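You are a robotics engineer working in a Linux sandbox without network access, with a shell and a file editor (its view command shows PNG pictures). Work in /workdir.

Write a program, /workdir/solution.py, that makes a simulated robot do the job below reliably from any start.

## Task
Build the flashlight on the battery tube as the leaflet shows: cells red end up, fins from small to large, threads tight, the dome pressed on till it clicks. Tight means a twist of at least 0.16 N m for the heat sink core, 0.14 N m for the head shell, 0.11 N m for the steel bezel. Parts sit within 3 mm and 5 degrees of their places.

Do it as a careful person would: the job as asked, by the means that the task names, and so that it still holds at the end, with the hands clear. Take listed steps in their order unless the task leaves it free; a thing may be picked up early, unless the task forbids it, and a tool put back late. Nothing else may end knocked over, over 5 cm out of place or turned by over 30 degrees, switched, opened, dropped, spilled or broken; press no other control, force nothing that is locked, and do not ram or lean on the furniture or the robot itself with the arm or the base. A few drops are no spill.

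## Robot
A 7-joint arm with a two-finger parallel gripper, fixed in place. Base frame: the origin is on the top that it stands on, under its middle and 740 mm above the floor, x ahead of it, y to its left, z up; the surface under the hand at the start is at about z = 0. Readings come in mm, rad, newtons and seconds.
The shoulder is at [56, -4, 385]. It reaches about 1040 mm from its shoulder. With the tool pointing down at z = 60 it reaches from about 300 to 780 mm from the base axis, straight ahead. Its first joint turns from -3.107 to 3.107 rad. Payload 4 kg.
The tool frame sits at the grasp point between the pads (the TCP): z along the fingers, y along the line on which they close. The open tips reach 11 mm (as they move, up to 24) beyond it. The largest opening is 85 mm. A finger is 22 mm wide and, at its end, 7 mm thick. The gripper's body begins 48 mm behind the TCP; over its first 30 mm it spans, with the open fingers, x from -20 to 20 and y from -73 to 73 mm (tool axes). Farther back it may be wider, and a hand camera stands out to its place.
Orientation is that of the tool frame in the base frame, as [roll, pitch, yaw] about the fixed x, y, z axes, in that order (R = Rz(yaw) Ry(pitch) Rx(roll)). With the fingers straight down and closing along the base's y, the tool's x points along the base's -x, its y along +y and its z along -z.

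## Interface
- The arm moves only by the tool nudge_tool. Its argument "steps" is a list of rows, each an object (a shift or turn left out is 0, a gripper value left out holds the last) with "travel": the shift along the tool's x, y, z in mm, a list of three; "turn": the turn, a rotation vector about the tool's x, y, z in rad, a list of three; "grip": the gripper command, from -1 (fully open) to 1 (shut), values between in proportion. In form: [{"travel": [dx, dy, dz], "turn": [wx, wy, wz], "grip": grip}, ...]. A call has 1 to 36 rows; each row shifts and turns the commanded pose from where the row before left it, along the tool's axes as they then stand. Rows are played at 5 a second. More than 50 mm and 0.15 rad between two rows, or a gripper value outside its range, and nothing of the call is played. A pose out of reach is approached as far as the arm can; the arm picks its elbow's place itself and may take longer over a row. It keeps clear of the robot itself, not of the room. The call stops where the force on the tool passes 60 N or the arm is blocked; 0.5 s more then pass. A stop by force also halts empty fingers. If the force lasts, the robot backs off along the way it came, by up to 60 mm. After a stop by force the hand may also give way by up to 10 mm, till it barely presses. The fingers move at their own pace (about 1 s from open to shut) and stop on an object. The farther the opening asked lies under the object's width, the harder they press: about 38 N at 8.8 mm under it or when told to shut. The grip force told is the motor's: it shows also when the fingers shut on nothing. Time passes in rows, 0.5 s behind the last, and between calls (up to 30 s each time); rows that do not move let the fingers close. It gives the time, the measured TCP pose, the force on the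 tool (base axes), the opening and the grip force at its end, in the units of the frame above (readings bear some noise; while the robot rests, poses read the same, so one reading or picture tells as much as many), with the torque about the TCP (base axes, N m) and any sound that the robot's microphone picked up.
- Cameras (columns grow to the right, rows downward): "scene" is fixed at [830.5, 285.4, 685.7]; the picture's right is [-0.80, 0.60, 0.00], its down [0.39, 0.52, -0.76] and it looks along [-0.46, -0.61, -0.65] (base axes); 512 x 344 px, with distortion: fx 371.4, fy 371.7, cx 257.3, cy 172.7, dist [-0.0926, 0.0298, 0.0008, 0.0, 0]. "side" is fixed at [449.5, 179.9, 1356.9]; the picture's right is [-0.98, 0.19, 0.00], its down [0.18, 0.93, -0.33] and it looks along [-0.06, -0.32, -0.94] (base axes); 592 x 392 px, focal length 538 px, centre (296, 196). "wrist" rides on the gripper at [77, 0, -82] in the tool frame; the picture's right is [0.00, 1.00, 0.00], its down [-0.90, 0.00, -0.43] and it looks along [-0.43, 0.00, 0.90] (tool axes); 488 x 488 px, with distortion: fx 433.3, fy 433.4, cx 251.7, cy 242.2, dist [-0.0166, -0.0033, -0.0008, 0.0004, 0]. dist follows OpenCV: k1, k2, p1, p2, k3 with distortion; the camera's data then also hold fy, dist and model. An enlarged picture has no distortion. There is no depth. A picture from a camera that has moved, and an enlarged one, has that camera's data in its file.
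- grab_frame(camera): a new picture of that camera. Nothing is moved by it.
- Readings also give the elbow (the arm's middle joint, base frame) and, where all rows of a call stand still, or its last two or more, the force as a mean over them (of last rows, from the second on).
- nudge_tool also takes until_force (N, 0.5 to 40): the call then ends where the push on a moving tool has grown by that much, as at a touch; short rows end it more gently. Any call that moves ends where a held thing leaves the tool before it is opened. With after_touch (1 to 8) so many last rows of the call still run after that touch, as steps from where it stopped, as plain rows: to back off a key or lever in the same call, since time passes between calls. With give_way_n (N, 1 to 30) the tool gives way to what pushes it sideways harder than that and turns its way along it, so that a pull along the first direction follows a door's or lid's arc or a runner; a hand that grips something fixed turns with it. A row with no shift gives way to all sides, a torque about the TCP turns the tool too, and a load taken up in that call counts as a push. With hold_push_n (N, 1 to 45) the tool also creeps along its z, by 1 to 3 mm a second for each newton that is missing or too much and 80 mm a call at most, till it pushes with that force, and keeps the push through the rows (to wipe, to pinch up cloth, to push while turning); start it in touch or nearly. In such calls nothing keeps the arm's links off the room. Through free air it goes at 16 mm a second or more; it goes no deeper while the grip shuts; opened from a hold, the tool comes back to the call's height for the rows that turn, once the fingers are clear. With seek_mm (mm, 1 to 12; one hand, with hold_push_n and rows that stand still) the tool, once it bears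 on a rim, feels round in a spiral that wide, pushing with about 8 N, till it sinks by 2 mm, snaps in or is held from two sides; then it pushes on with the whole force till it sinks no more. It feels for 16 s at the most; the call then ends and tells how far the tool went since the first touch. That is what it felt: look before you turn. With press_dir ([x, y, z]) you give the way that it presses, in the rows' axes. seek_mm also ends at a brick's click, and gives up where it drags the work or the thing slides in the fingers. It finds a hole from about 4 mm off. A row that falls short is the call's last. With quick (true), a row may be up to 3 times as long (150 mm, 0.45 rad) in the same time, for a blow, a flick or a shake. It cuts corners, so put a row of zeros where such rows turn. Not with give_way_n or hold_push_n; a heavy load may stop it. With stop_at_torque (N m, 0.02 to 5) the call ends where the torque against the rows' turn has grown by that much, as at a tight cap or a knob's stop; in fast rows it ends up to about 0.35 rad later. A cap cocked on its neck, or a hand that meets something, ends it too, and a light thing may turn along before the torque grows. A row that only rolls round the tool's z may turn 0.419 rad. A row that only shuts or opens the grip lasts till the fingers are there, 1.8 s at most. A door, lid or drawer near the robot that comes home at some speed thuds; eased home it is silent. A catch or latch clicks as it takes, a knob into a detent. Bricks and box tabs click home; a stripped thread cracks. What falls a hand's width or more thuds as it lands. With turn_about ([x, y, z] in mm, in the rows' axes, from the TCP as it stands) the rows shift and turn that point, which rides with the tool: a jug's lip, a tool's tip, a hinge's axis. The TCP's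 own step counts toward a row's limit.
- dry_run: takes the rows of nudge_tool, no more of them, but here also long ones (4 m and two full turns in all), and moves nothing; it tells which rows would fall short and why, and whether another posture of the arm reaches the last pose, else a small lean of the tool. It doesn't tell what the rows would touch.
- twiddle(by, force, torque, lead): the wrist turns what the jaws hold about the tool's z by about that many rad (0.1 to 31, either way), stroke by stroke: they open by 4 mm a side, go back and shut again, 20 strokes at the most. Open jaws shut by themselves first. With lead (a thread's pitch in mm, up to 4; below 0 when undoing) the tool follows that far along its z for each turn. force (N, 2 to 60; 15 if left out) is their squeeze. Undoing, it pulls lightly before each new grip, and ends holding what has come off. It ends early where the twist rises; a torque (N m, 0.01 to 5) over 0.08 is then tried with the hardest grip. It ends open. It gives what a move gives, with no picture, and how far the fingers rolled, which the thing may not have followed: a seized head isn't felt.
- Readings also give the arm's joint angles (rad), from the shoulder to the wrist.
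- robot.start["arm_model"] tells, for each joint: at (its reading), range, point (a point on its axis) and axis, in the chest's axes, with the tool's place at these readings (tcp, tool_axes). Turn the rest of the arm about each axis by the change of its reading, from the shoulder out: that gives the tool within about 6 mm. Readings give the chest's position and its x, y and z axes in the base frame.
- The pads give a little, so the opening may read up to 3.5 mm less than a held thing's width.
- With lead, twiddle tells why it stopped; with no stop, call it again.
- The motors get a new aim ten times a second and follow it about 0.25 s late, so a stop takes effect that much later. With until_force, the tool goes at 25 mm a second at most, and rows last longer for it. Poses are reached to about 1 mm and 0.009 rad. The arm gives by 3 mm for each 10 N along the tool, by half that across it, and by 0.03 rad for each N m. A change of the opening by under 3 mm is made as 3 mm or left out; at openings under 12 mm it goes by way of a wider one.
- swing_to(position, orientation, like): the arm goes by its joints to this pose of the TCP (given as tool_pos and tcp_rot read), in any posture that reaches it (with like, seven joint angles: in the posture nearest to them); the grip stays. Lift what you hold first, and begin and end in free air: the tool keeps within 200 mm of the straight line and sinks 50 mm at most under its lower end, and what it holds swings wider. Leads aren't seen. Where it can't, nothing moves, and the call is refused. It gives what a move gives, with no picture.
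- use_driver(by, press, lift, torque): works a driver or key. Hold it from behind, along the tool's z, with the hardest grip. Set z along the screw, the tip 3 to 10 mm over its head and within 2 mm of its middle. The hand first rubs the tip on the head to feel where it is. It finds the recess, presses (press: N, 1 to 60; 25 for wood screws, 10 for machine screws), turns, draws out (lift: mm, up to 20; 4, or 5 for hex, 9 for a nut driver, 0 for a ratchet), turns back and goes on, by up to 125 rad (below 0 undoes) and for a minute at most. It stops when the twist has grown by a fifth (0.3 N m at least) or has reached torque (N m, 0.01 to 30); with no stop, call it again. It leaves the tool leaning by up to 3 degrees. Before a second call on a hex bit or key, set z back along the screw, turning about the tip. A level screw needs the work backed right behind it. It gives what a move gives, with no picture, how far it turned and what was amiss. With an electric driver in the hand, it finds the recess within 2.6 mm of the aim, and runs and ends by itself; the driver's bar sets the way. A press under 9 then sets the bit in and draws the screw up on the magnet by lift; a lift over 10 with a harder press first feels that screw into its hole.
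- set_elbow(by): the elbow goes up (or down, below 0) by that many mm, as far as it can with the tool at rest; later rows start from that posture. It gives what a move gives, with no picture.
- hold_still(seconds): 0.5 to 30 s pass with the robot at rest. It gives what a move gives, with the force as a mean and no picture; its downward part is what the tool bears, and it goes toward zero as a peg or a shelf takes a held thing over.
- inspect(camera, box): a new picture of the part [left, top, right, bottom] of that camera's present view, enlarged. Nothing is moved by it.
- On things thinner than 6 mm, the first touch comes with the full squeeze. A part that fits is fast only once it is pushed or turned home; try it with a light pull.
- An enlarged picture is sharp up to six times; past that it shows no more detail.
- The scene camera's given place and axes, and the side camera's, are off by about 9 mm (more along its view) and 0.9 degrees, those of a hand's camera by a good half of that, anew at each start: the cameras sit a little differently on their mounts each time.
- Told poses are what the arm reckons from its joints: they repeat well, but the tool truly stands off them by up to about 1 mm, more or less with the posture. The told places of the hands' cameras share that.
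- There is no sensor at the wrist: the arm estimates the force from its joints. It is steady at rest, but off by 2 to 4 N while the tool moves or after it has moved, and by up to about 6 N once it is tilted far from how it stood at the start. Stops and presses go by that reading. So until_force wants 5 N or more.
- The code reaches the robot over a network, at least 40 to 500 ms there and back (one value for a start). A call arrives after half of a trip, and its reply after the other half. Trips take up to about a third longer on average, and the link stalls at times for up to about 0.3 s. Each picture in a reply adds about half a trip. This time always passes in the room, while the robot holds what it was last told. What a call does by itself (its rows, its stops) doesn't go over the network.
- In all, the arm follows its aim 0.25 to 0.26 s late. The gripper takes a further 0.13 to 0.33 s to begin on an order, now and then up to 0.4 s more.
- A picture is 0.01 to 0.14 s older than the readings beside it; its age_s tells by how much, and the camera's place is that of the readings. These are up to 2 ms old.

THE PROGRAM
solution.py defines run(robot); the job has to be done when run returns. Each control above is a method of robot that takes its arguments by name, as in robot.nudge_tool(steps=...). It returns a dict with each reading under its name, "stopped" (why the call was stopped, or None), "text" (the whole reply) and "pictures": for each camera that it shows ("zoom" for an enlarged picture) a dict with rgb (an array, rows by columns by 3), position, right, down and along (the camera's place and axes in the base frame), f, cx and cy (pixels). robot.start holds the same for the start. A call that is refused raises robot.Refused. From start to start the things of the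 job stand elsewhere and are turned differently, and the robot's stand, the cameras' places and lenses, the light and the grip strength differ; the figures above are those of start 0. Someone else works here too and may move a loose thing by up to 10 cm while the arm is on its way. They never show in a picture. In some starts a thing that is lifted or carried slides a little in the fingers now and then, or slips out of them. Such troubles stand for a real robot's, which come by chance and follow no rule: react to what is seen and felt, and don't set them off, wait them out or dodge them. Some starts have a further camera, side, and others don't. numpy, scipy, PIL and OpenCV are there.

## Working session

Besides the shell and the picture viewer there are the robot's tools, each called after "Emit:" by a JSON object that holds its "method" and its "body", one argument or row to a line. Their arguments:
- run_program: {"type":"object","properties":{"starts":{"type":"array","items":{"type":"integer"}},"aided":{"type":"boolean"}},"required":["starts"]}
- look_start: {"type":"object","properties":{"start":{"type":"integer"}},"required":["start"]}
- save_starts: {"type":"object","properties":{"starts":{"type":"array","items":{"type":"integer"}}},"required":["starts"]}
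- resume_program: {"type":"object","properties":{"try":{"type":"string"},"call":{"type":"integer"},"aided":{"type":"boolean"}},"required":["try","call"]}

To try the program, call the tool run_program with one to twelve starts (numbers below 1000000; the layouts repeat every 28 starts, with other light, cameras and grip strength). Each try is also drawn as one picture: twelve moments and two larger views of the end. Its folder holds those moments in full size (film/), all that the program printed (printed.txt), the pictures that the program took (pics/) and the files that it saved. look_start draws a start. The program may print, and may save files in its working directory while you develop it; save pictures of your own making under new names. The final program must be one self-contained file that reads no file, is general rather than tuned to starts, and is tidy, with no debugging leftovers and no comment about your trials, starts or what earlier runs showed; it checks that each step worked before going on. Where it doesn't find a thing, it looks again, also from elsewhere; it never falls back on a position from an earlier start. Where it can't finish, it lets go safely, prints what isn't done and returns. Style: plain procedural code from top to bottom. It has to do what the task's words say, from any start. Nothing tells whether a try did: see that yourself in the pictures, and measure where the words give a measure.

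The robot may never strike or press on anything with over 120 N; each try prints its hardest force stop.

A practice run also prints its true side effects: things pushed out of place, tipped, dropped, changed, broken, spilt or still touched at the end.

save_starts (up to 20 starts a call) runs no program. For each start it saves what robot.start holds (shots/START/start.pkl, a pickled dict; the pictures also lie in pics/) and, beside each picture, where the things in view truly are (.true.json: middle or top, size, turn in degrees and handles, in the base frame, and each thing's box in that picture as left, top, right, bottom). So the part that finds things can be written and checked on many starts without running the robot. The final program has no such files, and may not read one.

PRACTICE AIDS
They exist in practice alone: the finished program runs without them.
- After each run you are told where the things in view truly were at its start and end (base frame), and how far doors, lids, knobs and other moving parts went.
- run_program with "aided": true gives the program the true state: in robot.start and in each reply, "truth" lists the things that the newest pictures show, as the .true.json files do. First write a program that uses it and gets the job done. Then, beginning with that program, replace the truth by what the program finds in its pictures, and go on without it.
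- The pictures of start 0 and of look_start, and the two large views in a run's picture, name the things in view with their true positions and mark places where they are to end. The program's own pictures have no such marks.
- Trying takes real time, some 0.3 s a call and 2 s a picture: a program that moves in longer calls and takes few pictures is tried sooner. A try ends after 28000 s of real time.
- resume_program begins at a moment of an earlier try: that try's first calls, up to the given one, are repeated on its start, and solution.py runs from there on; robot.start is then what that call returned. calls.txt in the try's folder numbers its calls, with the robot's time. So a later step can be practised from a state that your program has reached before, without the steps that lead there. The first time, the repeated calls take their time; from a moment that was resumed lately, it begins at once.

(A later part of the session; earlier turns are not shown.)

```bash
cd /workdir; wc -l src/*.py; ls runs | tail -8; cat dev/build.sh; cat src/10_head.py src/12_parts.py
```

```text
   36 src/10_head.py
   84 src/12_parts.py
  199 src/20_arm.py
  109 src/30_camera.py
  220 src/40_fit.py
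  106 src/45_room.py
  158 src/50_bench.py
  259 src/52_find.py
  416 src/60_grasp.py
  126 src/70_build.py
   58 src/80_run.py
  104 src/90_dev.py
 1875 total
040_start25
040_start27
041_start0
041_start14
041_start25
042_start25
043_start0
043_start25
#!/bin/bash
# build.sh [experiment.py [RUN:K ...]]
cd /workdir && cat src/[0-9]*.py > solution.py
if [ -n "$1" ]; then
  exp=$1; shift
  for s in "$@"; do echo "STATES['$s'] = '$(base64 -w0 runs/${s%:*}/state_$(printf %02d ${s#*:}).bin)'" >> solution.py; done
  [ "$exp" != "-" ] && cat $exp >> solution.py
fi
PYTHONDONTWRITEBYTECODE=1 python3 -c "import solution" && wc -l solution.py
"""Build the finned flashlight on its battery tube.

The wrist camera is first calibrated on the screws of the tube's base plate, then the bench is
surveyed. Every part is a solid of revolution, so one outline per part serves to find it, to measure
it in the fingers and to check its seat. Units are mm, rad and N; a part's pose is the middle of its
underside and its axis, a tool pose is the TCP and a rotation matrix.
"""
from types import SimpleNamespace

import cv2
import numpy as np
from scipy.optimize import least_squares
from scipy.spatial.transform import Rotation

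UP = np.array([0.0, 0.0, 1.0])
DOWNWARD = np.diag([-1.0, 1.0, -1.0])

# The arm and its hand.
SHOULDER = np.array([60.0, 0.0, 384.7])
UPPER_ARM, FOREARM, HAND = 420.8, 314.3, 309.5
JOINT_LOW = np.array([-3.05, -2.19, -3.05, 0.04, -3.05, -2.04, -3.05])
JOINT_HIGH = np.array([3.05, 2.19, 3.05, 2.53, 3.05, 2.04, 3.05])
CAMERA_PLACE = np.array([77.0, 0.0, -82.0])
CAMERA_AXES = Rotation.from_euler("zy", [90, -25.5], degrees=True).as_matrix()
WIDE_OPEN = 85.0
TIP_REACH = ([0, 10, 21, 32.5, 42.3, 53.2, 64.4, 74.5, 85], [23.8, 24.2, 24.1, 23.3, 22.2, 20.5, 17.8, 15, 11])

# The tube on its base plate; heights are over the bench.
SCREWS = np.array([[43, 39, 10], [-43, 39, 10], [-43, -39, 10], [43, -39, 10.0]])
POCKET_RADIUS, POCKET_FLOOR, TUBE_TOP = 11.5, 16.0, 85.3
MAT_TOP, LEAFLET_SLOPE = 6.0, 2.5
TUBE_ON_BENCH, BACK_WALL, SIDE_WALL = np.array([-18.0, 59.0, 0.0]), -348.0, -620.0

# The robot's own base plate, which overhangs the bench, and the post on it.
PEDESTAL = np.array([[x, y, 100.0] for x in (-82, 121) for y in (-136, 210)])
PEDESTAL_GAP, POST = 62.0, np.array([-45.0, 175.0, 0.0])

# Colours as log(red / green), log(blue / green) and log(brightness / the bench's): low and high limits.
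PAINTS = {
    "wood": ((0.03, -0.37, -1.1), (0.17, -0.12, 0.6)),
    "mat": ((-0.5, 0.04, -1.6), (-0.2, 0.22, 0.3)),
    "yellow": ((-0.05, -2.5, -1.3), (0.45, -0.38, 0.9)),
    "red": ((0.34, -0.55, -1.5), (2.0, 0.2, 0.6)),
    "copper": ((0.19, -0.7, -1.3), (0.8, -0.14, 0.9)),
    "green": ((-1.8, -1.5, -1.6), (-0.13, -0.12, 0.6)),
    "blue": ((-1.4, 0.28, -1.8), (-0.2, 1.4, 0.4)),
    "white": ((-0.13, -0.13, -0.25), (0.07, 0.08, 1.0)),
    "grey": ((-0.22, -0.12, -1.0), (0.07, 0.11, 0.4)),
    "glass": ((-0.3, -0.14, -0.9), (-0.02, 0.17, 0.4)),
    "metal": ((-0.2, -0.15, -1.0), (0.12, 0.15, 1.2)),
    "black": ((-0.26, -0.15, -4.0), (0.15, 0.3, -0.5)),
}

# Outlines as (radius, height, paint of the face that follows), from the underside outward, up and back.
# A paint that ends in "~" marks a corner that shows no edge.
OUTLINES = {
    "tube": [(0, 10, "~"), (25.3, 10, "black~"), (25.3, 76.2, ""), (23.8, 76.6, "metal"), (23.7, 84, ""), (23, 85, ""),
             (21.9, 85, ""), (21.7, 16, "~"), (0, 16, "")],
    "cell": [(0, 0, ""), (9.2, 0.2, "yellow"), (9.2, 53.1, "red"), (9.2, 58.8, "yellow"), (9.2, 64.3, "yellow"),
             (7.6, 65, "red"), (3.4, 65, ""), (0, 65, "")],
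    "board": [(0, 0, "green"), (6, 0, "yellow"), (17, 0, "green"), (20.6, 0, ""), (20.6, 2, "~"), (20.3, 2.2, "yellow"),
              (18, 2.2, "green"), (9.6, 2.2, "~"), (9.6, 12.5, "black"), (3, 12.5, "~"), (2.7, 14, "yellow"), (0, 14, "")],
    "core": [(0, 9.2, ""), (24.1, 9.2, "black"), (24, 0, "black"), (27, 0.2, "black"), (27, 12.4, "black~"), (26.5, 13, "black"),
             (17, 13, "metal"), (17, 64, ""), (16.3, 64.3, "metal~"), (16.3, 70.9, ""), (14.3, 71, ""), (13.4, 70, "~"), (13.4, 66.7, ""),
             (0, 66.7, "")],
    "dimmer": [(17.6, 0.5, "blue"), (25.7, 0, "blue"), (25.8, 9, "blue"), (24.8, 10, "blue"), (18.4, 10, "blue"), (17.6, 9, "blue")],
    "spacer": [(17.7, 0, "black"), (22, 0.6, "black"), (22, 4.3, "black"), (21.4, 5, "black~"), (18.2, 5, "~"), (17.6, 4.3, "black")],
    "small fin": [(17.5, 0.9, "copper~"), (23.4, 0, ""), (23.4, 7.8, "copper"), (18.4, 8, ""), (17.5, 7.1, "")],
    "medium fin": [(17.5, 0.9, "copper~"), (26.1, 0, ""), (26.1, 7.8, "copper"), (18.4, 8, ""), (17.5, 7.1, "")],
    "large fin": [(17.5, 0.9, "copper~"), (28.9, 0, ""), (28.9, 7.8, "copper"), (18.4, 8, ""), (17.5, 7.1, "")],
    "pill": [(0, 0, "yellow"), (13, 0.7, "yellow"), (13, 9.3, ""), (11.5, 11, "white"), (2.4, 11, "~"), (1.6, 14, "yellow~"),
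             (0, 14.5, "")],
    "centring ring": [(4, 0, "white~"), (8, 0.6, "grey"), (8, 4.1, ""), (7.2, 5, "white"), (4.8, 5, ""), (3.9, 4.1, "")],
    "shell": [(17.3, 0.7, "black"), (23.6, 0.5, "black"), (23.6, 8, "black~"), (28.7, 22, "black~"), (28.6, 30, "black"),
              (26.6, 30, "metal"), (26.6, 37.2, ""), (25.5, 38.2, ""), (24.6, 38, "black"), (24.6, 24, "black~"), (17.3, 9, "black~")],
    "reflector": [(8.7, 0.6, ""), (12, 0.3, ""), (23.9, 20.2, ""), (23.8, 32.3, ""), (22.6, 32.3, ""), (8.7, 5.3, "")],
    "gasket": [(21.4, 3.3, "green~"), (24.4, 3, "green~"), (24.4, 0, "green~"), (26.2, 0, "green"), (26.2, 7.8, "green"),
               (24.4, 7.5, "green"), (24.6, 4.5, "green"), (21.4, 4.7, "")],
    "lens": [(0, 0, ""), (23.3, 0.5, ""), (23.6, 6, ""), (20, 7.2, "glass~"), (0, 11, "")],
    "lens on stand": [(0, -7.5, ""), (17.8, -7.5, ""), (17.8, -0.1, "grey"), (0, -0.1, ""), (0, 0, ""), (23.3, 0.5, ""),
                      (23.6, 6, "mat"), (20, 6, "~"), (0, 11, "")],
    "bezel": [(27, 0.3, "metal"), (29.6, 0.3, ""), (29.6, 27.9, ""), (27.6, 30, "metal"), (22.2, 30, ""), (21.4, 29.1, ""),
              (21.4, 24.3, ""), (27, 24.3, "~")],
    "dome": [(0, 0, "white"), (21.5, 0.5, "grey"), (21.5, 5.5, "~"), (24, 5.5, "grey"), (23.9, 22.3, "white~"), (22.5, 26, "white~"),
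             (19.8, 28.7, "white~"), (15, 30.3, "white~"), (0, 33, "")],
}

# Plain rings are the same either way up.
REVERSIBLE = ("dimmer", "spacer", "small fin", "medium fin", "large fin", "centring ring", "gasket")

# The parts in the leaflet's order.
ORDER = ["cell", "cell", "cell", "board", "core", "dimmer", "spacer", "small fin", "spacer", "medium fin", "spacer",
         "large fin", "pill", "centring ring", "shell", "reflector", "gasket", "lens", "bezel", "dome"]
STANDS = {"spacer": 14, "small fin": 14, "medium fin": 14, "large fin": 14, "centring ring": 14, "gasket": 11, "lens": 14}
SEARCH_ORDER = [("board", "dimmer", "gasket", "small fin", "medium fin", "large fin", "spacer"),
                ("cell", "pill", "core", "shell", "reflector", "bezel", "dome", "lens"), ("centring ring",)]

# How well a part has to match: its paint, and its edges and half its paint together. Dark parts show little of either.
LEAST_MATCH = dict.fromkeys(ORDER, (0.25, 0.9)) | {"cell": (0.24, 0.66), "core": (0.15, 0.68), "shell": (0.05, 0.6),
                                                   "spacer": (0.25, 0.82), "lens": (0.5, 0.85)}

# Per part: its width between the pads, the fingertips' height over its underside, and how far under its width they shut.
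GRIPS = {"cell": (18.4, 57, 9), "board": (19.2, 5.5, 9), "core": (34, 40, 9), "dimmer": (51.6, 2, 9), "spacer": (44, 0.7, 9),
         "small fin": (46.8, 1.5, 9), "medium fin": (52.2, 1.5, 9), "large fin": (57.8, 1.5, 9), "pill": (26, 4.5, 9),
         "centring ring": (16, 0.8, 4), "shell": (57.4, 15, 9), "reflector": (47.8, 24, 5), "gasket": (7.7, 1.8, 7.7),
         "gasket on stand": (52.4, -3.8, 1.7), "lens": (47.2, 1.2, 9), "bezel": (59.2, 8, 9), "dome": (48, 10, 5),
         "cell ends": (65, 0, 9), "core ends": (71, 0, 9), "board rim": (41.2, 0, 9)}
HOVER = 60.0

# How far the fingers may slant against a part as it is fitted, and the rings that slide down the core.
SLANTS = dict.fromkeys(ORDER, 0.27) | {"core": 0.1, "shell": 0.1, "bezel": 0.1, "centring ring": 0.15, "gasket": 0.15, "lens": 0.15}
SLIDERS = ("dimmer", "spacer", "small fin", "medium fin", "large fin")

# Heights of each part's underside: seated, where it first meets the work, and where the hand can lower it no further.
SEATS = {"cell": (16, 85.3, 31.5), "board": (81, 85.3, 81), "core": (76.6, 85.3, 81.9), "dimmer": (89.6, 147.6, 89.6),
         "spacer": (99.6, 147.6, 99.6), "small fin": (104.6, 147.6, 104.6), "medium fin": (117.6, 147.6, 117.6),
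         "large fin": (130.6, 147.6, 130.6), "pill": (143.2, 147.6, 143.2), "centring ring": (154.2, 157.7, 154.2),
         "shell": (139.4, 159, 144.7), "reflector": (154.1, 177.6, 154.1), "gasket": (183.1, 186.4, 184.4),
         "lens": (187.8, 191.1, 189.9), "bezel": (170, 199.4, 175.1), "dome": (194.6, 200, 195.9)}
THREADS = {"core": 0.16, "shell": 0.14, "bezel": 0.11}
```

```bash
cd /workdir; cat src/20_arm.py src/30_camera.py
```

```text
# ---------------------------------------------------------------- geometry

def unit(vector):
    return np.asarray(vector, float) / np.linalg.norm(vector)


def turned(rotation_vector):
    return Rotation.from_rotvec(rotation_vector).as_matrix()


def about_y(angle):
    return turned([0, angle, 0])


def about_z(angle):
    return turned([0, 0, angle])


def angle_between(a, b):
    return float(np.arccos(np.clip(np.dot(a, b), -1, 1)))


def frame_of(axis):
    """The rotation that takes the vertical to this axis by the shortest way."""
    hinge = np.cross(UP, axis)
    if np.linalg.norm(hinge) < 1e-9:
        return np.eye(3) if axis[2] > 0 else DOWNWARD
    return turned(unit(hinge) * angle_between(UP, axis))


def tip_reach(opening):
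    return float(np.interp(opening, *TIP_REACH))


def joints_for(pos, rot, margin=0.05):
    """Joint angles for a tool pose with the elbow straight up, or None if it is out of reach."""
    wrist = pos - HAND * rot[:, 2] - SHOULDER
    cosine = (wrist @ wrist - UPPER_ARM ** 2 - FOREARM ** 2) / (2 * UPPER_ARM * FOREARM)
    if cosine > 0.975:
        return None
    q1, q4 = np.arctan2(wrist[1], wrist[0]), np.arccos(max(cosine, -1))
    q2 = np.arctan2(np.hypot(*wrist[:2]), wrist[2]) - np.arctan2(FOREARM * np.sin(q4), UPPER_ARM + FOREARM * np.cos(q4))
    rest = (about_z(q1) @ about_y(q2 + q4)).T @ rot @ np.diag([-1, -1, 1])
    side = 1 if rest[0, 2] >= 0 else -1
    q5 = -np.arctan2(side * rest[1, 2], side * rest[0, 2])
    q6 = side * np.arccos(np.clip(rest[2, 2], -1, 1))
    q7 = -np.arctan2(side * rest[2, 1], -side * rest[2, 0])
    joints = np.array([q1, q2, 0, q4, q5, q6, q7])
    return joints if np.all(joints > JOINT_LOW + margin) and np.all(joints < JOINT_HIGH - margin) else None


def pose_for(joints):
    upper = about_z(joints[0]) @ about_y(joints[1])
    fore = upper @ about_z(-joints[2]) @ about_y(joints[3])
    rot = fore @ about_z(-joints[4]) @ about_y(joints[5]) @ about_z(-joints[6]) @ np.diag([-1, -1, 1])
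    return SHOULDER + UPPER_ARM * upper[:, 2] + FOREARM * fore[:, 2] + HAND * rot[:, 2], rot


# ---------------------------------------------------------------- moving the arm

def heed(job, reply):
    """Take over the readings of a reply."""
    job.pos = np.array(reply["tool_pos"])
    job.rot = Rotation.from_euler("xyz", reply["tcp_rot"]).as_matrix()
    job.joints = np.array(reply["joint angles"])
    job.opening = reply["gripper_width"]
    job.heard += " ".join(line for line in reply["text"].splitlines() if line.startswith("heard"))
    return reply


def lose_aim(job):
    """After a stop the commanded pose is known only roughly, from where the tool stands."""
    job.aim, job.aim_known = (job.pos, job.rot), False


def grip_value(opening):
    return float(np.clip(1 - 2 * opening / WIDE_OPEN, -1, 1))


def between(start, end, step=45.0, turn=0.14):
    """Poses on the straight way from start (left out) to end."""
    spin = Rotation.from_matrix(start[1].T @ end[1]).as_rotvec()
    count = int(max(1, np.ceil(np.linalg.norm(end[0] - start[0]) / step), np.ceil(np.linalg.norm(spin) / turn)))
    return [(start[0] + (end[0] - start[0]) * share, start[1] @ turned(spin * share))
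            for share in np.arange(1, count + 1) / count]


def follow(job, poses, opening=None, **options):
    """Run through the poses, one row each, till the end or a stop."""
    for first in range(0, len(poses), 36):
        rows = []
        for pos, rot in poses[first:first + 36]:
            rows.append({"travel": (job.aim[1].T @ (pos - job.aim[0])).round(4).tolist(),
                         "turn": Rotation.from_matrix(job.aim[1].T @ rot).as_rotvec().round(6).tolist()})
            job.aim = (pos, rot)
        if opening is not None:
            rows[0]["grip"] = grip_value(opening)
        reply = heed(job, job.robot.nudge_tool(steps=rows, **options))
        if reply["stopped"] or np.linalg.norm(job.pos - job.aim[0]) > 15:
            lose_aim(job)
            break
    return reply


def shift(job, offset, step=45.0, **options):
    return follow(job, between(job.aim, (job.aim[0] + offset, job.aim[1]), step), **options)


def set_jaws(job, opening):
    return heed(job, job.robot.nudge_tool(steps=[{"grip": grip_value(opening)}]))


def reset_posture(job, slack):
    """Bring the elbow up with the tool in place, which also makes the commanded pose known again."""
    pos, rot = job.aim
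    joints = joints_for(pos, rot, 0)
    drift = 0 if joints is None else np.abs(joints - job.joints).max()
    if joints is None or drift < slack and (job.aim_known or slack > 0.3):
        return
    rise = max(60 * drift - headroom(job, joint_way(job.joints, joints)), 0)
    trace("posture", job.aim_known, job.joints - joints, round(rise)) if drift > 0.7 or rise else None
    if rise and (drift < 0.5 or joints_for(pos + rise * UP, rot, 0) is None or shift(job, rise * UP)["stopped"]):
        return
    try:
        reply = job.robot.swing_to(position=job.aim[0].tolist(), like=joints_for(*job.aim, 0).tolist(),
                                   orientation=Rotation.from_matrix(rot).as_euler("xyz").tolist())
        job.aim_known = True
        if heed(job, reply)["stopped"]:
            lose_aim(job)
    except job.robot.Refused:
        heed(job, job.robot.set_elbow(by=300))
    sink(job, rise)


def joint_way(start, goal):
    count = int(np.abs(goal - start).max() / 0.03) + 2
    return [pose_for(start + (goal - start) * share) for share in np.linspace(0, 1, count)]


def plan_way(job, pos, rot):
    """The way over everything to a pose: the room under it, the rise before it, the fall after it, and its poses."""
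    ends = [{lift: joints_for(p + lift * UP, r, 0) for lift in range(0, 331, 30)} for p, r in (job.aim, (pos, rot))]
    ends[0] = {lift: joints for lift, joints in ends[0].items() if joints is not None} or {0: job.joints}
    best = (-np.inf, 0, 0, [(pos, rot)])
    for rise, fall in sorted(((a, b) for a in ends[0] for b in ends[1] if ends[1][b] is not None), key=sum):
        way = joint_way(ends[0][rise], ends[1][fall])
        room = headroom(job, way[::2], best[0])
        if room > best[0]:
            best = (room, rise, fall, way)
        if room > 25:
            break
    return best


def as_rows(start, way):
    """Poses along a finely sampled way, one for each row."""
    poses = [start]
    for pose, following in zip(way, way[1:] + [None]):
        if following is None or len(between(poses[-1], following)) > 1:
            poses += between(poses[-1], pose)
    return poses[1:]


def sink(job, depth):
    """Go straight down, feeling the way wherever there is little room."""
    close = np.clip(15 - headroom(job, [(job.aim[0] - depth * UP, job.aim[1])]), 0, depth)
    if depth > close and shift(job, (close - depth) * UP)["stopped"]:
        return
    if close:
        shift(job, -close * UP, 10, until_force=10)


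def travel(job, pos, rot, opening=None):
    """Go to a pose over everything that is in the way: up, across and down.

    The arm lets its elbow sink as the hand turns, so the way is taken in short legs.
    """
    if joints_for(pos, rot, 0) is None:
        return False
    if opening is not None and abs(opening - job.opening) > 3:
        set_jaws(job, opening)
    room, rise, fall, way = plan_way(job, pos, rot)
    if room < min(-150, headroom(job, [job.aim]) - 5):
        trace("no way", round(room), pos)
        return False
    if rise and shift(job, rise * UP)["stopped"]:
        return False
    reset_posture(job, 0.7)
    poses, care = as_rows(job.aim, way), {"until_force": 15} if room < 0 else {}
    for leg in np.array_split(np.arange(len(poses)), 1 + len(poses) // 11):
        if follow(job, [poses[index] for index in leg], **care)["stopped"] or np.linalg.norm(job.pos - poses[leg[-1]][0]) > 15:
            trace("fell short", round(room), job.pos, poses[leg[-1]][0], job.joints, joints_for(*poses[leg[-1]], 0))
            return False
        reset_posture(job, 0.4 if leg[-1] < len(poses) - 1 else 0.15)
    sink(job, fall)
    trace("tight way", round(room), job.pos - pos) if room < 0 or np.linalg.norm(job.pos - pos) > 4 else None
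    return np.linalg.norm(job.pos - pos) < 8


# ---------------------------------------------------------------- pictures

def as_view(picture):
    """A picture as a pinhole view: eye, axes (right, down, along) and lens matrix."""
    lens = np.array([[picture["f"], 0, picture["cx"]], [0, picture.get("fy", picture["f"]), picture["cy"]], [0, 0, 1]])
    rgb = np.ascontiguousarray(picture["rgb"])
    if picture.get("dist") is not None:
        rgb = cv2.undistort(rgb, lens, np.array(picture["dist"], float))
    left, _, right = np.linalg.svd(np.stack([picture["right"], picture["down"], picture["along"]], 1))
    told = (np.array(picture["position"], float), left @ right)
    return SimpleNamespace(rgb=rgb, lens=lens, told=told, eye=told[0], axes=told[1], tool=None, maps={})


def forget_maps(views):
    for view in views:
        view.maps.clear()


def remount(told, error):
    """A camera's true place and axes, from the told ones and the error of its mount."""
    return told[0] + told[1] @ error[:3], told[1] @ turned(error[3:6])


def project(view, points):
    local = (points - view.eye) @ view.axes @ view.lens.T
    return local[..., :2] / np.maximum(local[..., 2:], 1)


def ray_to_level(view, pixel, z):
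    ray = view.axes @ np.linalg.solve(view.lens, [pixel[0], pixel[1], 1])
    return view.eye + ray * (z - view.eye[2]) / ray[2]


def sheet(centre, yaw, half_size, grain):
    """A level raster round a centre; its matrix takes (column, row, 1) to base x, y."""
    count = (2 * np.array(half_size) / grain).astype(int) + 1
    steps = about_z(yaw)[:2, :2] * grain
    return SimpleNamespace(size=tuple(count.tolist()), grain=grain,
                           matrix=np.column_stack([steps, centre[:2] - steps @ (count - 1) / 2]))


def on_sheet(raster, points):
    return (points[..., :2] - raster.matrix[:, 2]) @ raster.matrix[:, :2] / raster.grain ** 2


def off_sheet(raster, cells):
    return np.asarray(cells, float) @ raster.matrix[:, :2].T + raster.matrix[:, 2]


def flatten(view, image, raster, z):
    """An image of this view, laid out on the raster at height z."""
    plane = np.vstack([raster.matrix, [0, 0, z]]) - np.outer(view.eye, [0, 0, 1])
    return cv2.warpPerspective(image, view.lens @ view.axes.T @ plane, raster.size,
                               flags=cv2.INTER_LINEAR | cv2.WARP_INVERSE_MAP)


def eye_offset(job):
    """The camera's told place lies off the told TCP by a steady shift in the base frame."""
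    return np.median(job.eye_offsets, 0)


def look(job, point=None, span=None):
    """A wrist picture, enlarged to show span mm round the point if one is given."""
    size = job.camera.rgb.shape[0]
    middle, half = np.full(2, size / 2), size / 2 - 1
    if point is not None:
        eye, axes = remount((job.pos + job.rot @ CAMERA_PLACE, job.rot @ CAMERA_AXES), job.mount_error)
        local = job.camera.lens @ axes.T @ (point - eye)
        half = np.clip(span / 2 * job.camera.lens[0, 0] / local[2], size / 12, half)
        middle = np.clip(local[:2] / local[2], half, size - half)
    left, top, side = int(middle[0] - half), int(middle[1] - half), int(2 * half)
    view = as_view(job.robot.inspect(camera="wrist", box=[left, top, left + side, top + side])["pictures"]["zoom"])
    rot = view.told[1] @ CAMERA_AXES.T
    job.eye_offsets.append(view.told[0] - rot @ CAMERA_PLACE - job.pos)
    view.eye, view.axes = remount(view.told, job.mount_error)
    view.eye = view.eye - eye_offset(job)
    view.tool = (view.told[0] - eye_offset(job) - rot @ CAMERA_PLACE, rot)
    view.opening, view.balance = job.opening, job.balance
    return view


def camera_pose(job, point, distance, rot):
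    """The tool pose with this rotation whose camera looks at the point from that far."""
    return point - rot @ (CAMERA_PLACE + distance * CAMERA_AXES[:, 2]), rot


def clear_of_base(job, pos, rot):
    return all(np.linalg.norm((p - SHOULDER)[:2]) > 185 for p in (pos, pos + rot @ CAMERA_PLACE))


def viewpoints(job, point, distance):
    """Poses that look at the point, the steepest and nearest first."""
    straight_down = DOWNWARD @ about_y(-np.arcsin(CAMERA_AXES[0, 2]))
    for slant in (0, 0.17, 0.32, 0.47, 0.62, 0.8):
        choices = []
        for bearing in np.arange(0, 6.28, np.pi / 6) if slant else [0]:
            for spin in np.arange(0, 6.28, np.pi / 6):
                pose = camera_pose(job, point, distance, about_z(bearing) @ about_y(slant) @ about_z(spin) @ straight_down)
                joints = joints_for(*pose, 0.12)
                if joints is not None and clear_of_base(job, *pose) and headroom(job, [pose]) > 20:
                    choices.append((np.abs(joints - job.joints).sum() + 0.5 * abs(joints[6]), pose))
        yield from (pose for _, pose in sorted(choices, key=lambda choice: choice[0])[:2])


def fly_over(job, point, distance):
    """Bring the camera that far from the point, as straight above it as can be."""
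    return any(travel(job, *pose, WIDE_OPEN) for pose in viewpoints(job, point, distance))
```

```bash
cd /workdir; cat src/40_fit.py src/45_room.py
```

```text
# ---------------------------------------------------------------- measuring a part in pictures

def make_shape(outline, clear):
    """Sample points of a solid of revolution: on its edges, on its painted faces, and its section."""
    corners = np.array([corner[:2] for corner in outline], float)
    shape = SimpleNamespace(radius=corners[:, 0].max(), height=corners[:, 1].max(), corners=corners, flanks=[], paints=[])
    shape.section = np.zeros((int(shape.height * 5) + 8, int(shape.radius * 5) + 5), np.uint8)
    cv2.fillPoly(shape.section, [(corners * 5 + [0, 3]).round().astype(np.int32)], int(not clear))
    shape.section = cv2.erode(shape.section, np.ones((3, 3)))
    sides = np.roll(corners, -1, 0) - corners
    normals = sides[:, ::-1] * [1, -1] / np.linalg.norm(sides, axis=1, keepdims=True)
    edges, faces = [], [np.zeros((0, 3))]
    for index, (r, h, paint) in enumerate(outline):
        if r > 0:
            edges += [(*point, *normals[index - 1], *normals[index], "~" not in paint) for point in ring(r, h, int(24 + 2 * r))]
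        length = np.linalg.norm(sides[index])
        rungs = corners[index] + np.outer((np.arange(int(length / 2) + 1) + 0.5) / (int(length / 2) + 1), sides[index])
        if normals[index, 0] > 0.3 and length > 1.9:
            shape.flanks += [(*rung, *normals[index]) for rung in rungs]
        for rung in rungs[len(rungs) // 4 % 2::2] if paint.strip("~") else []:
            faces.append(ring(*rung, int(6 + rung[0] * min(length, 4) / 4)))
            shape.paints += [paint.strip("~")] * len(faces[-1])
    shape.edges, shape.faces = np.array(edges), np.vstack(faces)
    shape.flanks, shape.paints = np.array(shape.flanks), np.array(shape.paints, str)
    return shape


def ring(r, h, count):
    angles = np.arange(count) * 2 * np.pi / count + h
    return np.stack([r * np.cos(angles), r * np.sin(angles), np.full(count, float(h))], 1)


SHAPES = {name: make_shape(outline, "lens" in name) for name, outline in OUTLINES.items()}


def hull_points(shape, pose):
    local = np.vstack([ring(r, h, 12) for r, h in shape.corners])
    return pose[0] + local @ frame_of(pose[1]).T


def hidden_by(shape, pose, points, eye):
    """Which points this solid hides from the eye."""
    frame = frame_of(pose[1])
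    local, eye = ((points - pose[0]) @ frame).astype(np.float32), (eye - pose[0]) @ frame
    rays = (eye - local) / np.linalg.norm(eye - local, axis=1, keepdims=True)
    near = np.maximum(np.linalg.norm(local - [0, 0, shape.height / 2], axis=1) - np.hypot(shape.radius, shape.height / 2), 0)
    steps = near[:, None] + np.arange(0.7, np.hypot(2 * shape.radius, shape.height), 0.8)
    x, y, z = (local[:, i, None] + steps * rays[:, i, None] for i in range(3))
    return cv2.remap(shape.section, (np.hypot(x, y) * 5).astype(np.float32), (z * 5 + 3).astype(np.float32), cv2.INTER_NEAREST).any(1)


def finger_mask(view):
    if "fingers" not in view.maps:
        mask = view.maps["fingers"] = np.zeros(view.rgb.shape[:2], np.uint8)
        half, tip = view.opening / 2, tip_reach(view.opening)
        for side in (1, -1):
            corners = np.array([(x * a, side * (half + y), tip + z) for a in (1, -1) for x, y, z in
                                ((13, -1.5, 2), (13, 9, 2), (13, 16, -9), (16, -1.5, -45), (20, 36, -55))])
            pixels = project(view, view.tool[0] + corners @ view.tool[1].T)
            cv2.fillConvexPoly(mask, cv2.convexHull(pixels.round().astype(np.int32)), 1)
    return view.maps["fingers"]


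def in_sight(view, points, solids):
    """Which points lie in the picture, hidden neither by the fingers nor by the solids."""
    pixels = project(view, points)
    seen = ((pixels > 3) & (pixels < view.rgb.shape[0] - 4)).all(1)
    if view.tool:
        column, row = np.clip(pixels, 0, view.rgb.shape[0] - 1).astype(int).T
        seen &= (finger_mask(view)[row, column] == 0) | (np.abs((points - view.tool[0]) @ view.tool[1][:, 1]) < view.opening / 2 - 1)
    for shape, pose in solids:
        if seen.any():
            seen[seen] = ~hidden_by(shape, pose, points[seen], view.eye)
    return seen


def contour(view, shape, pose, solids):
    """The visible edge and silhouette points of a part, with their tangents."""
    frame = frame_of(pose[1])
    eye = (view.eye - pose[0]) @ frame
    corners, normals, sharp = shape.edges[:, :3], shape.edges[:, 3:7], shape.edges[:, 7] > 0
    outward = corners * [1, 1, 0] / np.hypot(*corners.T[:2])[:, None]
    facing = normals[:, ::2] * ((eye - corners) * outward).sum(1)[:, None] + normals[:, 1::2] * (eye - corners)[:, 2:]
    shows = (facing.max(1) > 0) & (sharp | (facing.min(1) < 0))
    points, tangents = [corners[shows]], [np.cross(UP, outward[shows])]
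    r, h, normal_r, normal_h = shape.flanks.T
    cosine = (normal_r * r - normal_h * (eye[2] - h)) / (normal_r * np.hypot(*eye[:2]) + 1e-9)
    for side in (1, -1):
        angle = np.arctan2(eye[1], eye[0]) + side * np.arccos(np.clip(cosine, -1, 1))
        points.append(np.stack([r * np.cos(angle), r * np.sin(angle), h], 1)[np.abs(cosine) < 1])
        tangents.append(np.stack([-normal_h * np.cos(angle), -normal_h * np.sin(angle), normal_r], 1)[np.abs(cosine) < 1])
    points, tangents = pose[0] + np.vstack(points) @ frame.T, np.vstack(tangents) @ frame.T
    seen = in_sight(view, points, [(shape, pose), *solids])
    return points[seen], tangents[seen]


def colours(view):
    """The three colour values that PAINTS speaks of, as three images."""
    if "colours" not in view.maps:
        red, green, blue = np.moveaxis(np.log(cv2.GaussianBlur(view.rgb.astype(np.float32), (0, 0), 0.7) + 6), -1, 0)
        values = np.float32([red - green - view.balance[0], blue - green - view.balance[1], (red + green + blue) / 3])
        samples = values[:, ::4, ::4].reshape(3, -1).T
        bench = np.concatenate([samples[((samples > PAINTS[name][0]) & (samples < PAINTS[name][1]))[:, :2].all(1), 2] + darker
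                                for name, darker in (("wood", 0), ("mat", 0.28))])
        values[2] -= np.percentile(bench, 65) if len(bench) > 700 else np.log(175)
        view.maps["colours"] = values
    return view.maps["colours"]


def paint_map(view, paint, window=np.s_[:, :]):
    """How well each pixel in the window matches a paint, from 0 to 1."""
    inside = [np.minimum(values[window] - low, high - values[window]) / softness
              for values, low, high, softness in zip(colours(view), *PAINTS[paint], (0.08, 0.08, 0.25))]
    return np.clip(np.min(inside, 0) + 0.5, 0, 1)


def edge_field(rgb):
    """Thin edges as vectors at twice the angle of their normal, at most 1 long."""
    smooth = cv2.GaussianBlur(np.sqrt(rgb.astype(np.float32) + 4), (0, 0), 1.0)
    gx, gy = cv2.Sobel(smooth, -1, 1, 0), cv2.Sobel(smooth, -1, 0, 1)
    field = np.dstack([(gx * gx - gy * gy).sum(-1), 2 * (gx * gy).sum(-1)])
    power = np.hypot(field[..., 0], field[..., 1]) + 1e-9
    angle = np.arctan2(field[..., 1], field[..., 0]) / 2
    y, x = np.indices(power.shape, np.float32)
    ridge = np.ones(power.shape, bool)
    for side in (1, -1):
        ridge &= power >= cv2.remap(power, x + side * np.cos(angle), y + side * np.sin(angle), cv2.INTER_LINEAR)
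    strength = np.sqrt(power)
    noise = max(np.percentile(strength, 35), 0.12)
    return field * (ridge * np.clip((strength / noise - 2) / 4, 0, 1) / power)[..., None].astype(np.float32)


def edge_map(view, blur, window=np.s_[:, :]):
    if "edges" not in view.maps:
        view.maps["edges"] = edge_field(view.rgb)
    return cv2.GaussianBlur(view.maps["edges"][window], (0, 0), blur) * np.float32(2.4 * blur)


def pixels_per_mm(view, point):
    return view.lens[0, 0] / max((point - view.eye) @ view.axes[:, 2], 1)


def pixel_motion(view, points, pivot, moves):
    """The pixels of points and how each of the six moves (a shift and a turn about the pivot) displaces them."""
    pixels = project(view, points)
    shifted = points[None] + 0.01 * (moves[:, None, :3] + np.cross(moves[:, None, 3:], points - pivot))
    return pixels.astype(np.float32), ((project(view, shifted) - pixels) * 100).astype(np.float32)


def probes_for(view, shape, pose, solids, pivot, moves, blur_mm):
    """The edge and paint probes of one view, and what its edges tell about the six moves."""
    blur = max(blur_mm * pixels_per_mm(view, pivot), 0.8)
    points, tangents = contour(view, shape, pose, solids)
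    if len(points) < 12:
        return [], np.zeros((6, 6))
    pixels, motion = pixel_motion(view, points, pivot, moves)
    corner = np.float32(np.maximum(pixels.min(0) - 9 * blur - 5, 0).round())
    (left, top), (right, bottom) = corner.astype(int), (pixels.max(0) + 9 * blur + 5).astype(int)
    window = np.s_[top:bottom, left:right]
    along = project(view, points + 0.01 * tangents) - project(view, points)
    normal = np.arctan2(along[:, 1], along[:, 0]) + np.pi / 2
    probes = [(edge_map(view, blur, window), pixels - corner, motion, np.float32([np.cos(2 * normal), np.sin(2 * normal)]).T)]
    across = (motion * np.stack([np.cos(normal), np.sin(normal)], 1)).sum(-1) / blur
    faces = pose[0] + shape.faces @ frame_of(pose[1]).T
    seen = in_sight(view, faces, [(shape, pose), *solids])
    for paint in sorted(set(shape.paints[seen])):
        pixels, motion = pixel_motion(view, faces[seen & (shape.paints == paint)], pivot, moves)
        image = cv2.GaussianBlur(paint_map(view, paint, window), (0, 0), blur if blur_mm > 0.5 else 0.3)
        probes.append((image, pixels - corner, motion, None))
    return probes, across @ across.T / len(points)


def rate(probes, trials):
    """For each trial move the mean match of the edges and of the paint."""
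    sums, counts = np.zeros((2, len(trials))), np.zeros((2, 1))
    for image, pixels, motion, normals in probes:
        spots = pixels + (trials.astype(np.float32) @ motion.reshape(6, -1)).reshape(len(trials), -1, 2)
        values = cv2.remap(image, spots, None, cv2.INTER_LINEAR)
        if normals is not None:
            x, y = values[..., 0], values[..., 1]
            values = np.tanh(1.5 * np.maximum(2 * (x * normals[:, 0] + y * normals[:, 1]) - np.sqrt(x * x + y * y), 0))
        sums[int(normals is None)] += values.sum(1)
        counts[int(normals is None)] += len(pixels)
    return sums / np.maximum(counts, 1)


def fit_pose(shape, pose, views, spread, frame=np.eye(3), solids=(), finest=0.2):
    """Fit a part to the pictures from a pose that is good to about spread (three shifts and turns in frame).

    Gives the pose and how well its edges and its paint match, each from 0 to 1.
    """
    random = np.random.default_rng(0)
    spread, drift = np.array(spread, float), np.zeros(6)
    blur_mm = max(0.6 * max(np.median(spread[:3]), np.median(spread[3:]) * shape.radius / 2), 2 * finest)
    first = True
    while True:
        pivot = pose[0] + pose[1] * shape.height * 0.7
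        moves = np.kron(np.eye(2), frame.T) * spread[:, None]
        moves[:, 3:] -= np.outer(moves[:, 3:] @ pose[1], pose[1])
        looks = [probes_for(view, shape, pose, solids, pivot, moves, blur_mm) for view in views]
        probes = [probe for found, _ in looks for probe in found]
        if not probes:
            return SimpleNamespace(pose=pose, edges=0.0, paint=0.0)
        whiten = np.linalg.cholesky(np.linalg.inv(sum(known for _, known in looks) / len(looks) * 2 + np.eye(6)))
        best = np.zeros(6)
        for count, size in ((120, 2.0), (40, 1.0), (30, 0.6), (30, 0.3)) if first else ((30, 1.0), (30, 0.6), (30, 0.35), (30, 0.2)):
            noise = random.standard_normal((count, 6)) @ whiten.T * size
            trials = best + np.vstack([noise, -noise])
            edges, paint = rate(probes, trials)
            merit = edges + min(0.5, blur_mm ** 2) * paint - 0.004 * ((drift + trials) ** 2).sum(1)
            best = trials[np.argsort(-merit)[:3 if count > 50 else 10]].mean(0)
        drift, first = drift + best, False
        step = best @ moves
        pose = (pivot + step[:3] + turned(step[3:]) @ (pose[0] - pivot), turned(step[3:]) @ pose[1])
        if blur_mm <= finest:
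            edges, paint = rate(probes, best[None])[:, 0]
            return SimpleNamespace(pose=pose, edges=edges, paint=paint if len(shape.paints) else edges)
        blur_mm = max(blur_mm / 1.7, finest)


# ---------------------------------------------------------------- keeping clear of things

def box_points(x, y, z, pitch):
    """Points on the faces of a box and of its mirror image across the plane y = 0."""
    ticks = [np.linspace(low, high, int((high - low) / pitch) + 2) for low, high in (x, y, z)]
    points = np.stack(np.meshgrid(*ticks), -1).reshape(-1, 3)
    points = points[(np.isclose(points, points.min(0)) | np.isclose(points, points.max(0))).any(1)]
    return np.vstack([points, points * [1, -1, 1]])


def finger_points(opening, pitch=4):
    half, tip = opening / 2, tip_reach(opening)
    return np.vstack([box_points((-11, 11), (half, half + 7), (tip - 10, tip), pitch),
                      box_points((-11, 11), (half, half + 14), (tip - 42, tip - 10), 2 * pitch)])


def hand_points(opening):
    half, tip = opening / 2, tip_reach(opening)
    return np.vstack([box_points((-16, 16), (half, half + 32), (tip - 62, tip - 42), 14),
                      box_points((-20, 20), (0, 73), (-100, -48), 16),
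                      box_points((65, 102), (0, 15), (-105, -64), 16),
                      box_points((35, 80), (0, 48), (-170, -105), 25),
                      box_points((-55, 45), (0, 45), (-355, -85), 30)])


def height_over(job, heights, points):
    """How far each point is above a height map of the bench."""
    cells = np.clip(on_sheet(job.ground, points).round().astype(int), 0, np.array(job.ground.size) - 1)
    return points[..., 2] - heights[cells[..., 1], cells[..., 0]]


def headroom(job, poses, floor=-np.inf):
    """The least room under the hand and what it holds in these poses; gives up once it is under floor."""
    points = np.vstack([finger_points(job.opening, 12), hand_points(job.opening)])
    if job.held:
        points = np.vstack([points, hull_points(job.held.shape, job.held.in_hand)])
    least = np.inf
    for pos, rot in poses:
        least = min(least, height_over(job, job.skyline, pos + points @ rot.T).min())
        if least < floor:
            break
    return least


def map_bench(job, views):
    """Height maps of the bench: floor has the mats, the plate and the leaflet, clutter all that stands out, bulk its large areas."""
    def votes(images, z):
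        hits = sum(flatten(view, image * (1 - finger_mask(view)), job.ground, z) for view, image in zip(views, images))
        return hits, sum(flatten(view, np.float32(1 - finger_mask(view)), job.ground, z) for view in views)

    mats = [paint_map(view, "mat") for view in views]
    hits, seen = votes(mats, MAT_TOP)
    mask = cv2.morphologyEx(np.uint8(hits > 0.5 * seen + 0.1), cv2.MORPH_OPEN, np.ones((3, 3)))
    job.floor = np.zeros(mask.shape, np.float32)
    for rim in cv2.findContours(mask, cv2.RETR_EXTERNAL, cv2.CHAIN_APPROX_SIMPLE)[0]:
        if cv2.contourArea(rim) * job.ground.grain ** 2 > 15000:
            cv2.fillConvexPoly(job.floor, cv2.boxPoints(cv2.minAreaRect(rim)).round().astype(np.int32), MAT_TOP)
    raise_to(job, job.floor, job.tube + SCREWS * [1.19, 1.21, 1] @ about_z(job.plate_yaw).T)
    raise_to(job, job.floor, job.tube + ring(39, 24, 24))

    hits, seen = votes([np.maximum(mat, paint_map(view, "wood")) ** 3 for view, mat in zip(views, mats)], 4)
    covered = cv2.morphologyEx(np.uint8(hits <= 0.5 * seen), cv2.MORPH_CLOSE, np.ones((3, 3)))
    job.bulk = cv2.morphologyEx(covered, cv2.MORPH_OPEN, np.ones((60, 60))) * 999.0
    job.clutter = cv2.morphologyEx(covered, cv2.MORPH_OPEN, np.ones((4, 4))) * np.float32(22)
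    back = job.ground.size[1] // 2 - 30
    leaning = np.cumsum(job.bulk[back::-1] > 0, 0) * LEAFLET_SLOPE * job.ground.grain
    job.floor[back::-1] = np.maximum(job.floor[back::-1], np.minimum(leaning, 320))
    raise_to(job, job.clutter, job.tube + ring(70, 0, 16), erase=True)


def raise_to(job, heights, points, margin=0, erase=False):
    """Raise a height map to the top of these points all over their outline; or clear it there."""
    outline = cv2.convexHull(on_sheet(job.ground, points).round().astype(np.int32))
    mask = cv2.fillConvexPoly(np.zeros(heights.shape, np.uint8), outline, 1)
    if margin:
        cv2.polylines(mask, [outline], True, 1, int(2 * margin / job.ground.grain))
    heights[mask > 0] = 0 if erase else np.maximum(heights[mask > 0], points[:, 2].max())


def widened(job, heights, margin):
    size = 2 * int(margin / job.ground.grain) + 1
    return cv2.dilate(heights, cv2.getStructuringElement(cv2.MORPH_ELLIPSE, (size, size)))


def known_heights(job, without=None):
    """The floor with the walls, the emptied stands and all the known parts but one."""
    heights = np.maximum(job.floor, np.maximum(job.walls, job.stack))
    for points in job.stands:
        raise_to(job, heights, points)
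    for item in job.loose:
        if item is not without and item is not job.held:
            raise_to(job, heights, hull_points(item.shape, item.pose))
    return heights


def add_to_stack(job, name, seat):
    job.built.append(new_item(name, SHAPES[name], (seat, UP)))
    for r, h in SHAPES[name].corners:
        raise_to(job, job.stack, seat + ring(r, h, 24))


def update_skyline(job):
    heights = np.maximum(known_heights(job), np.maximum(job.clutter, 75 * (job.clutter > 0)))
    job.skyline = widened(job, heights, 16)
```

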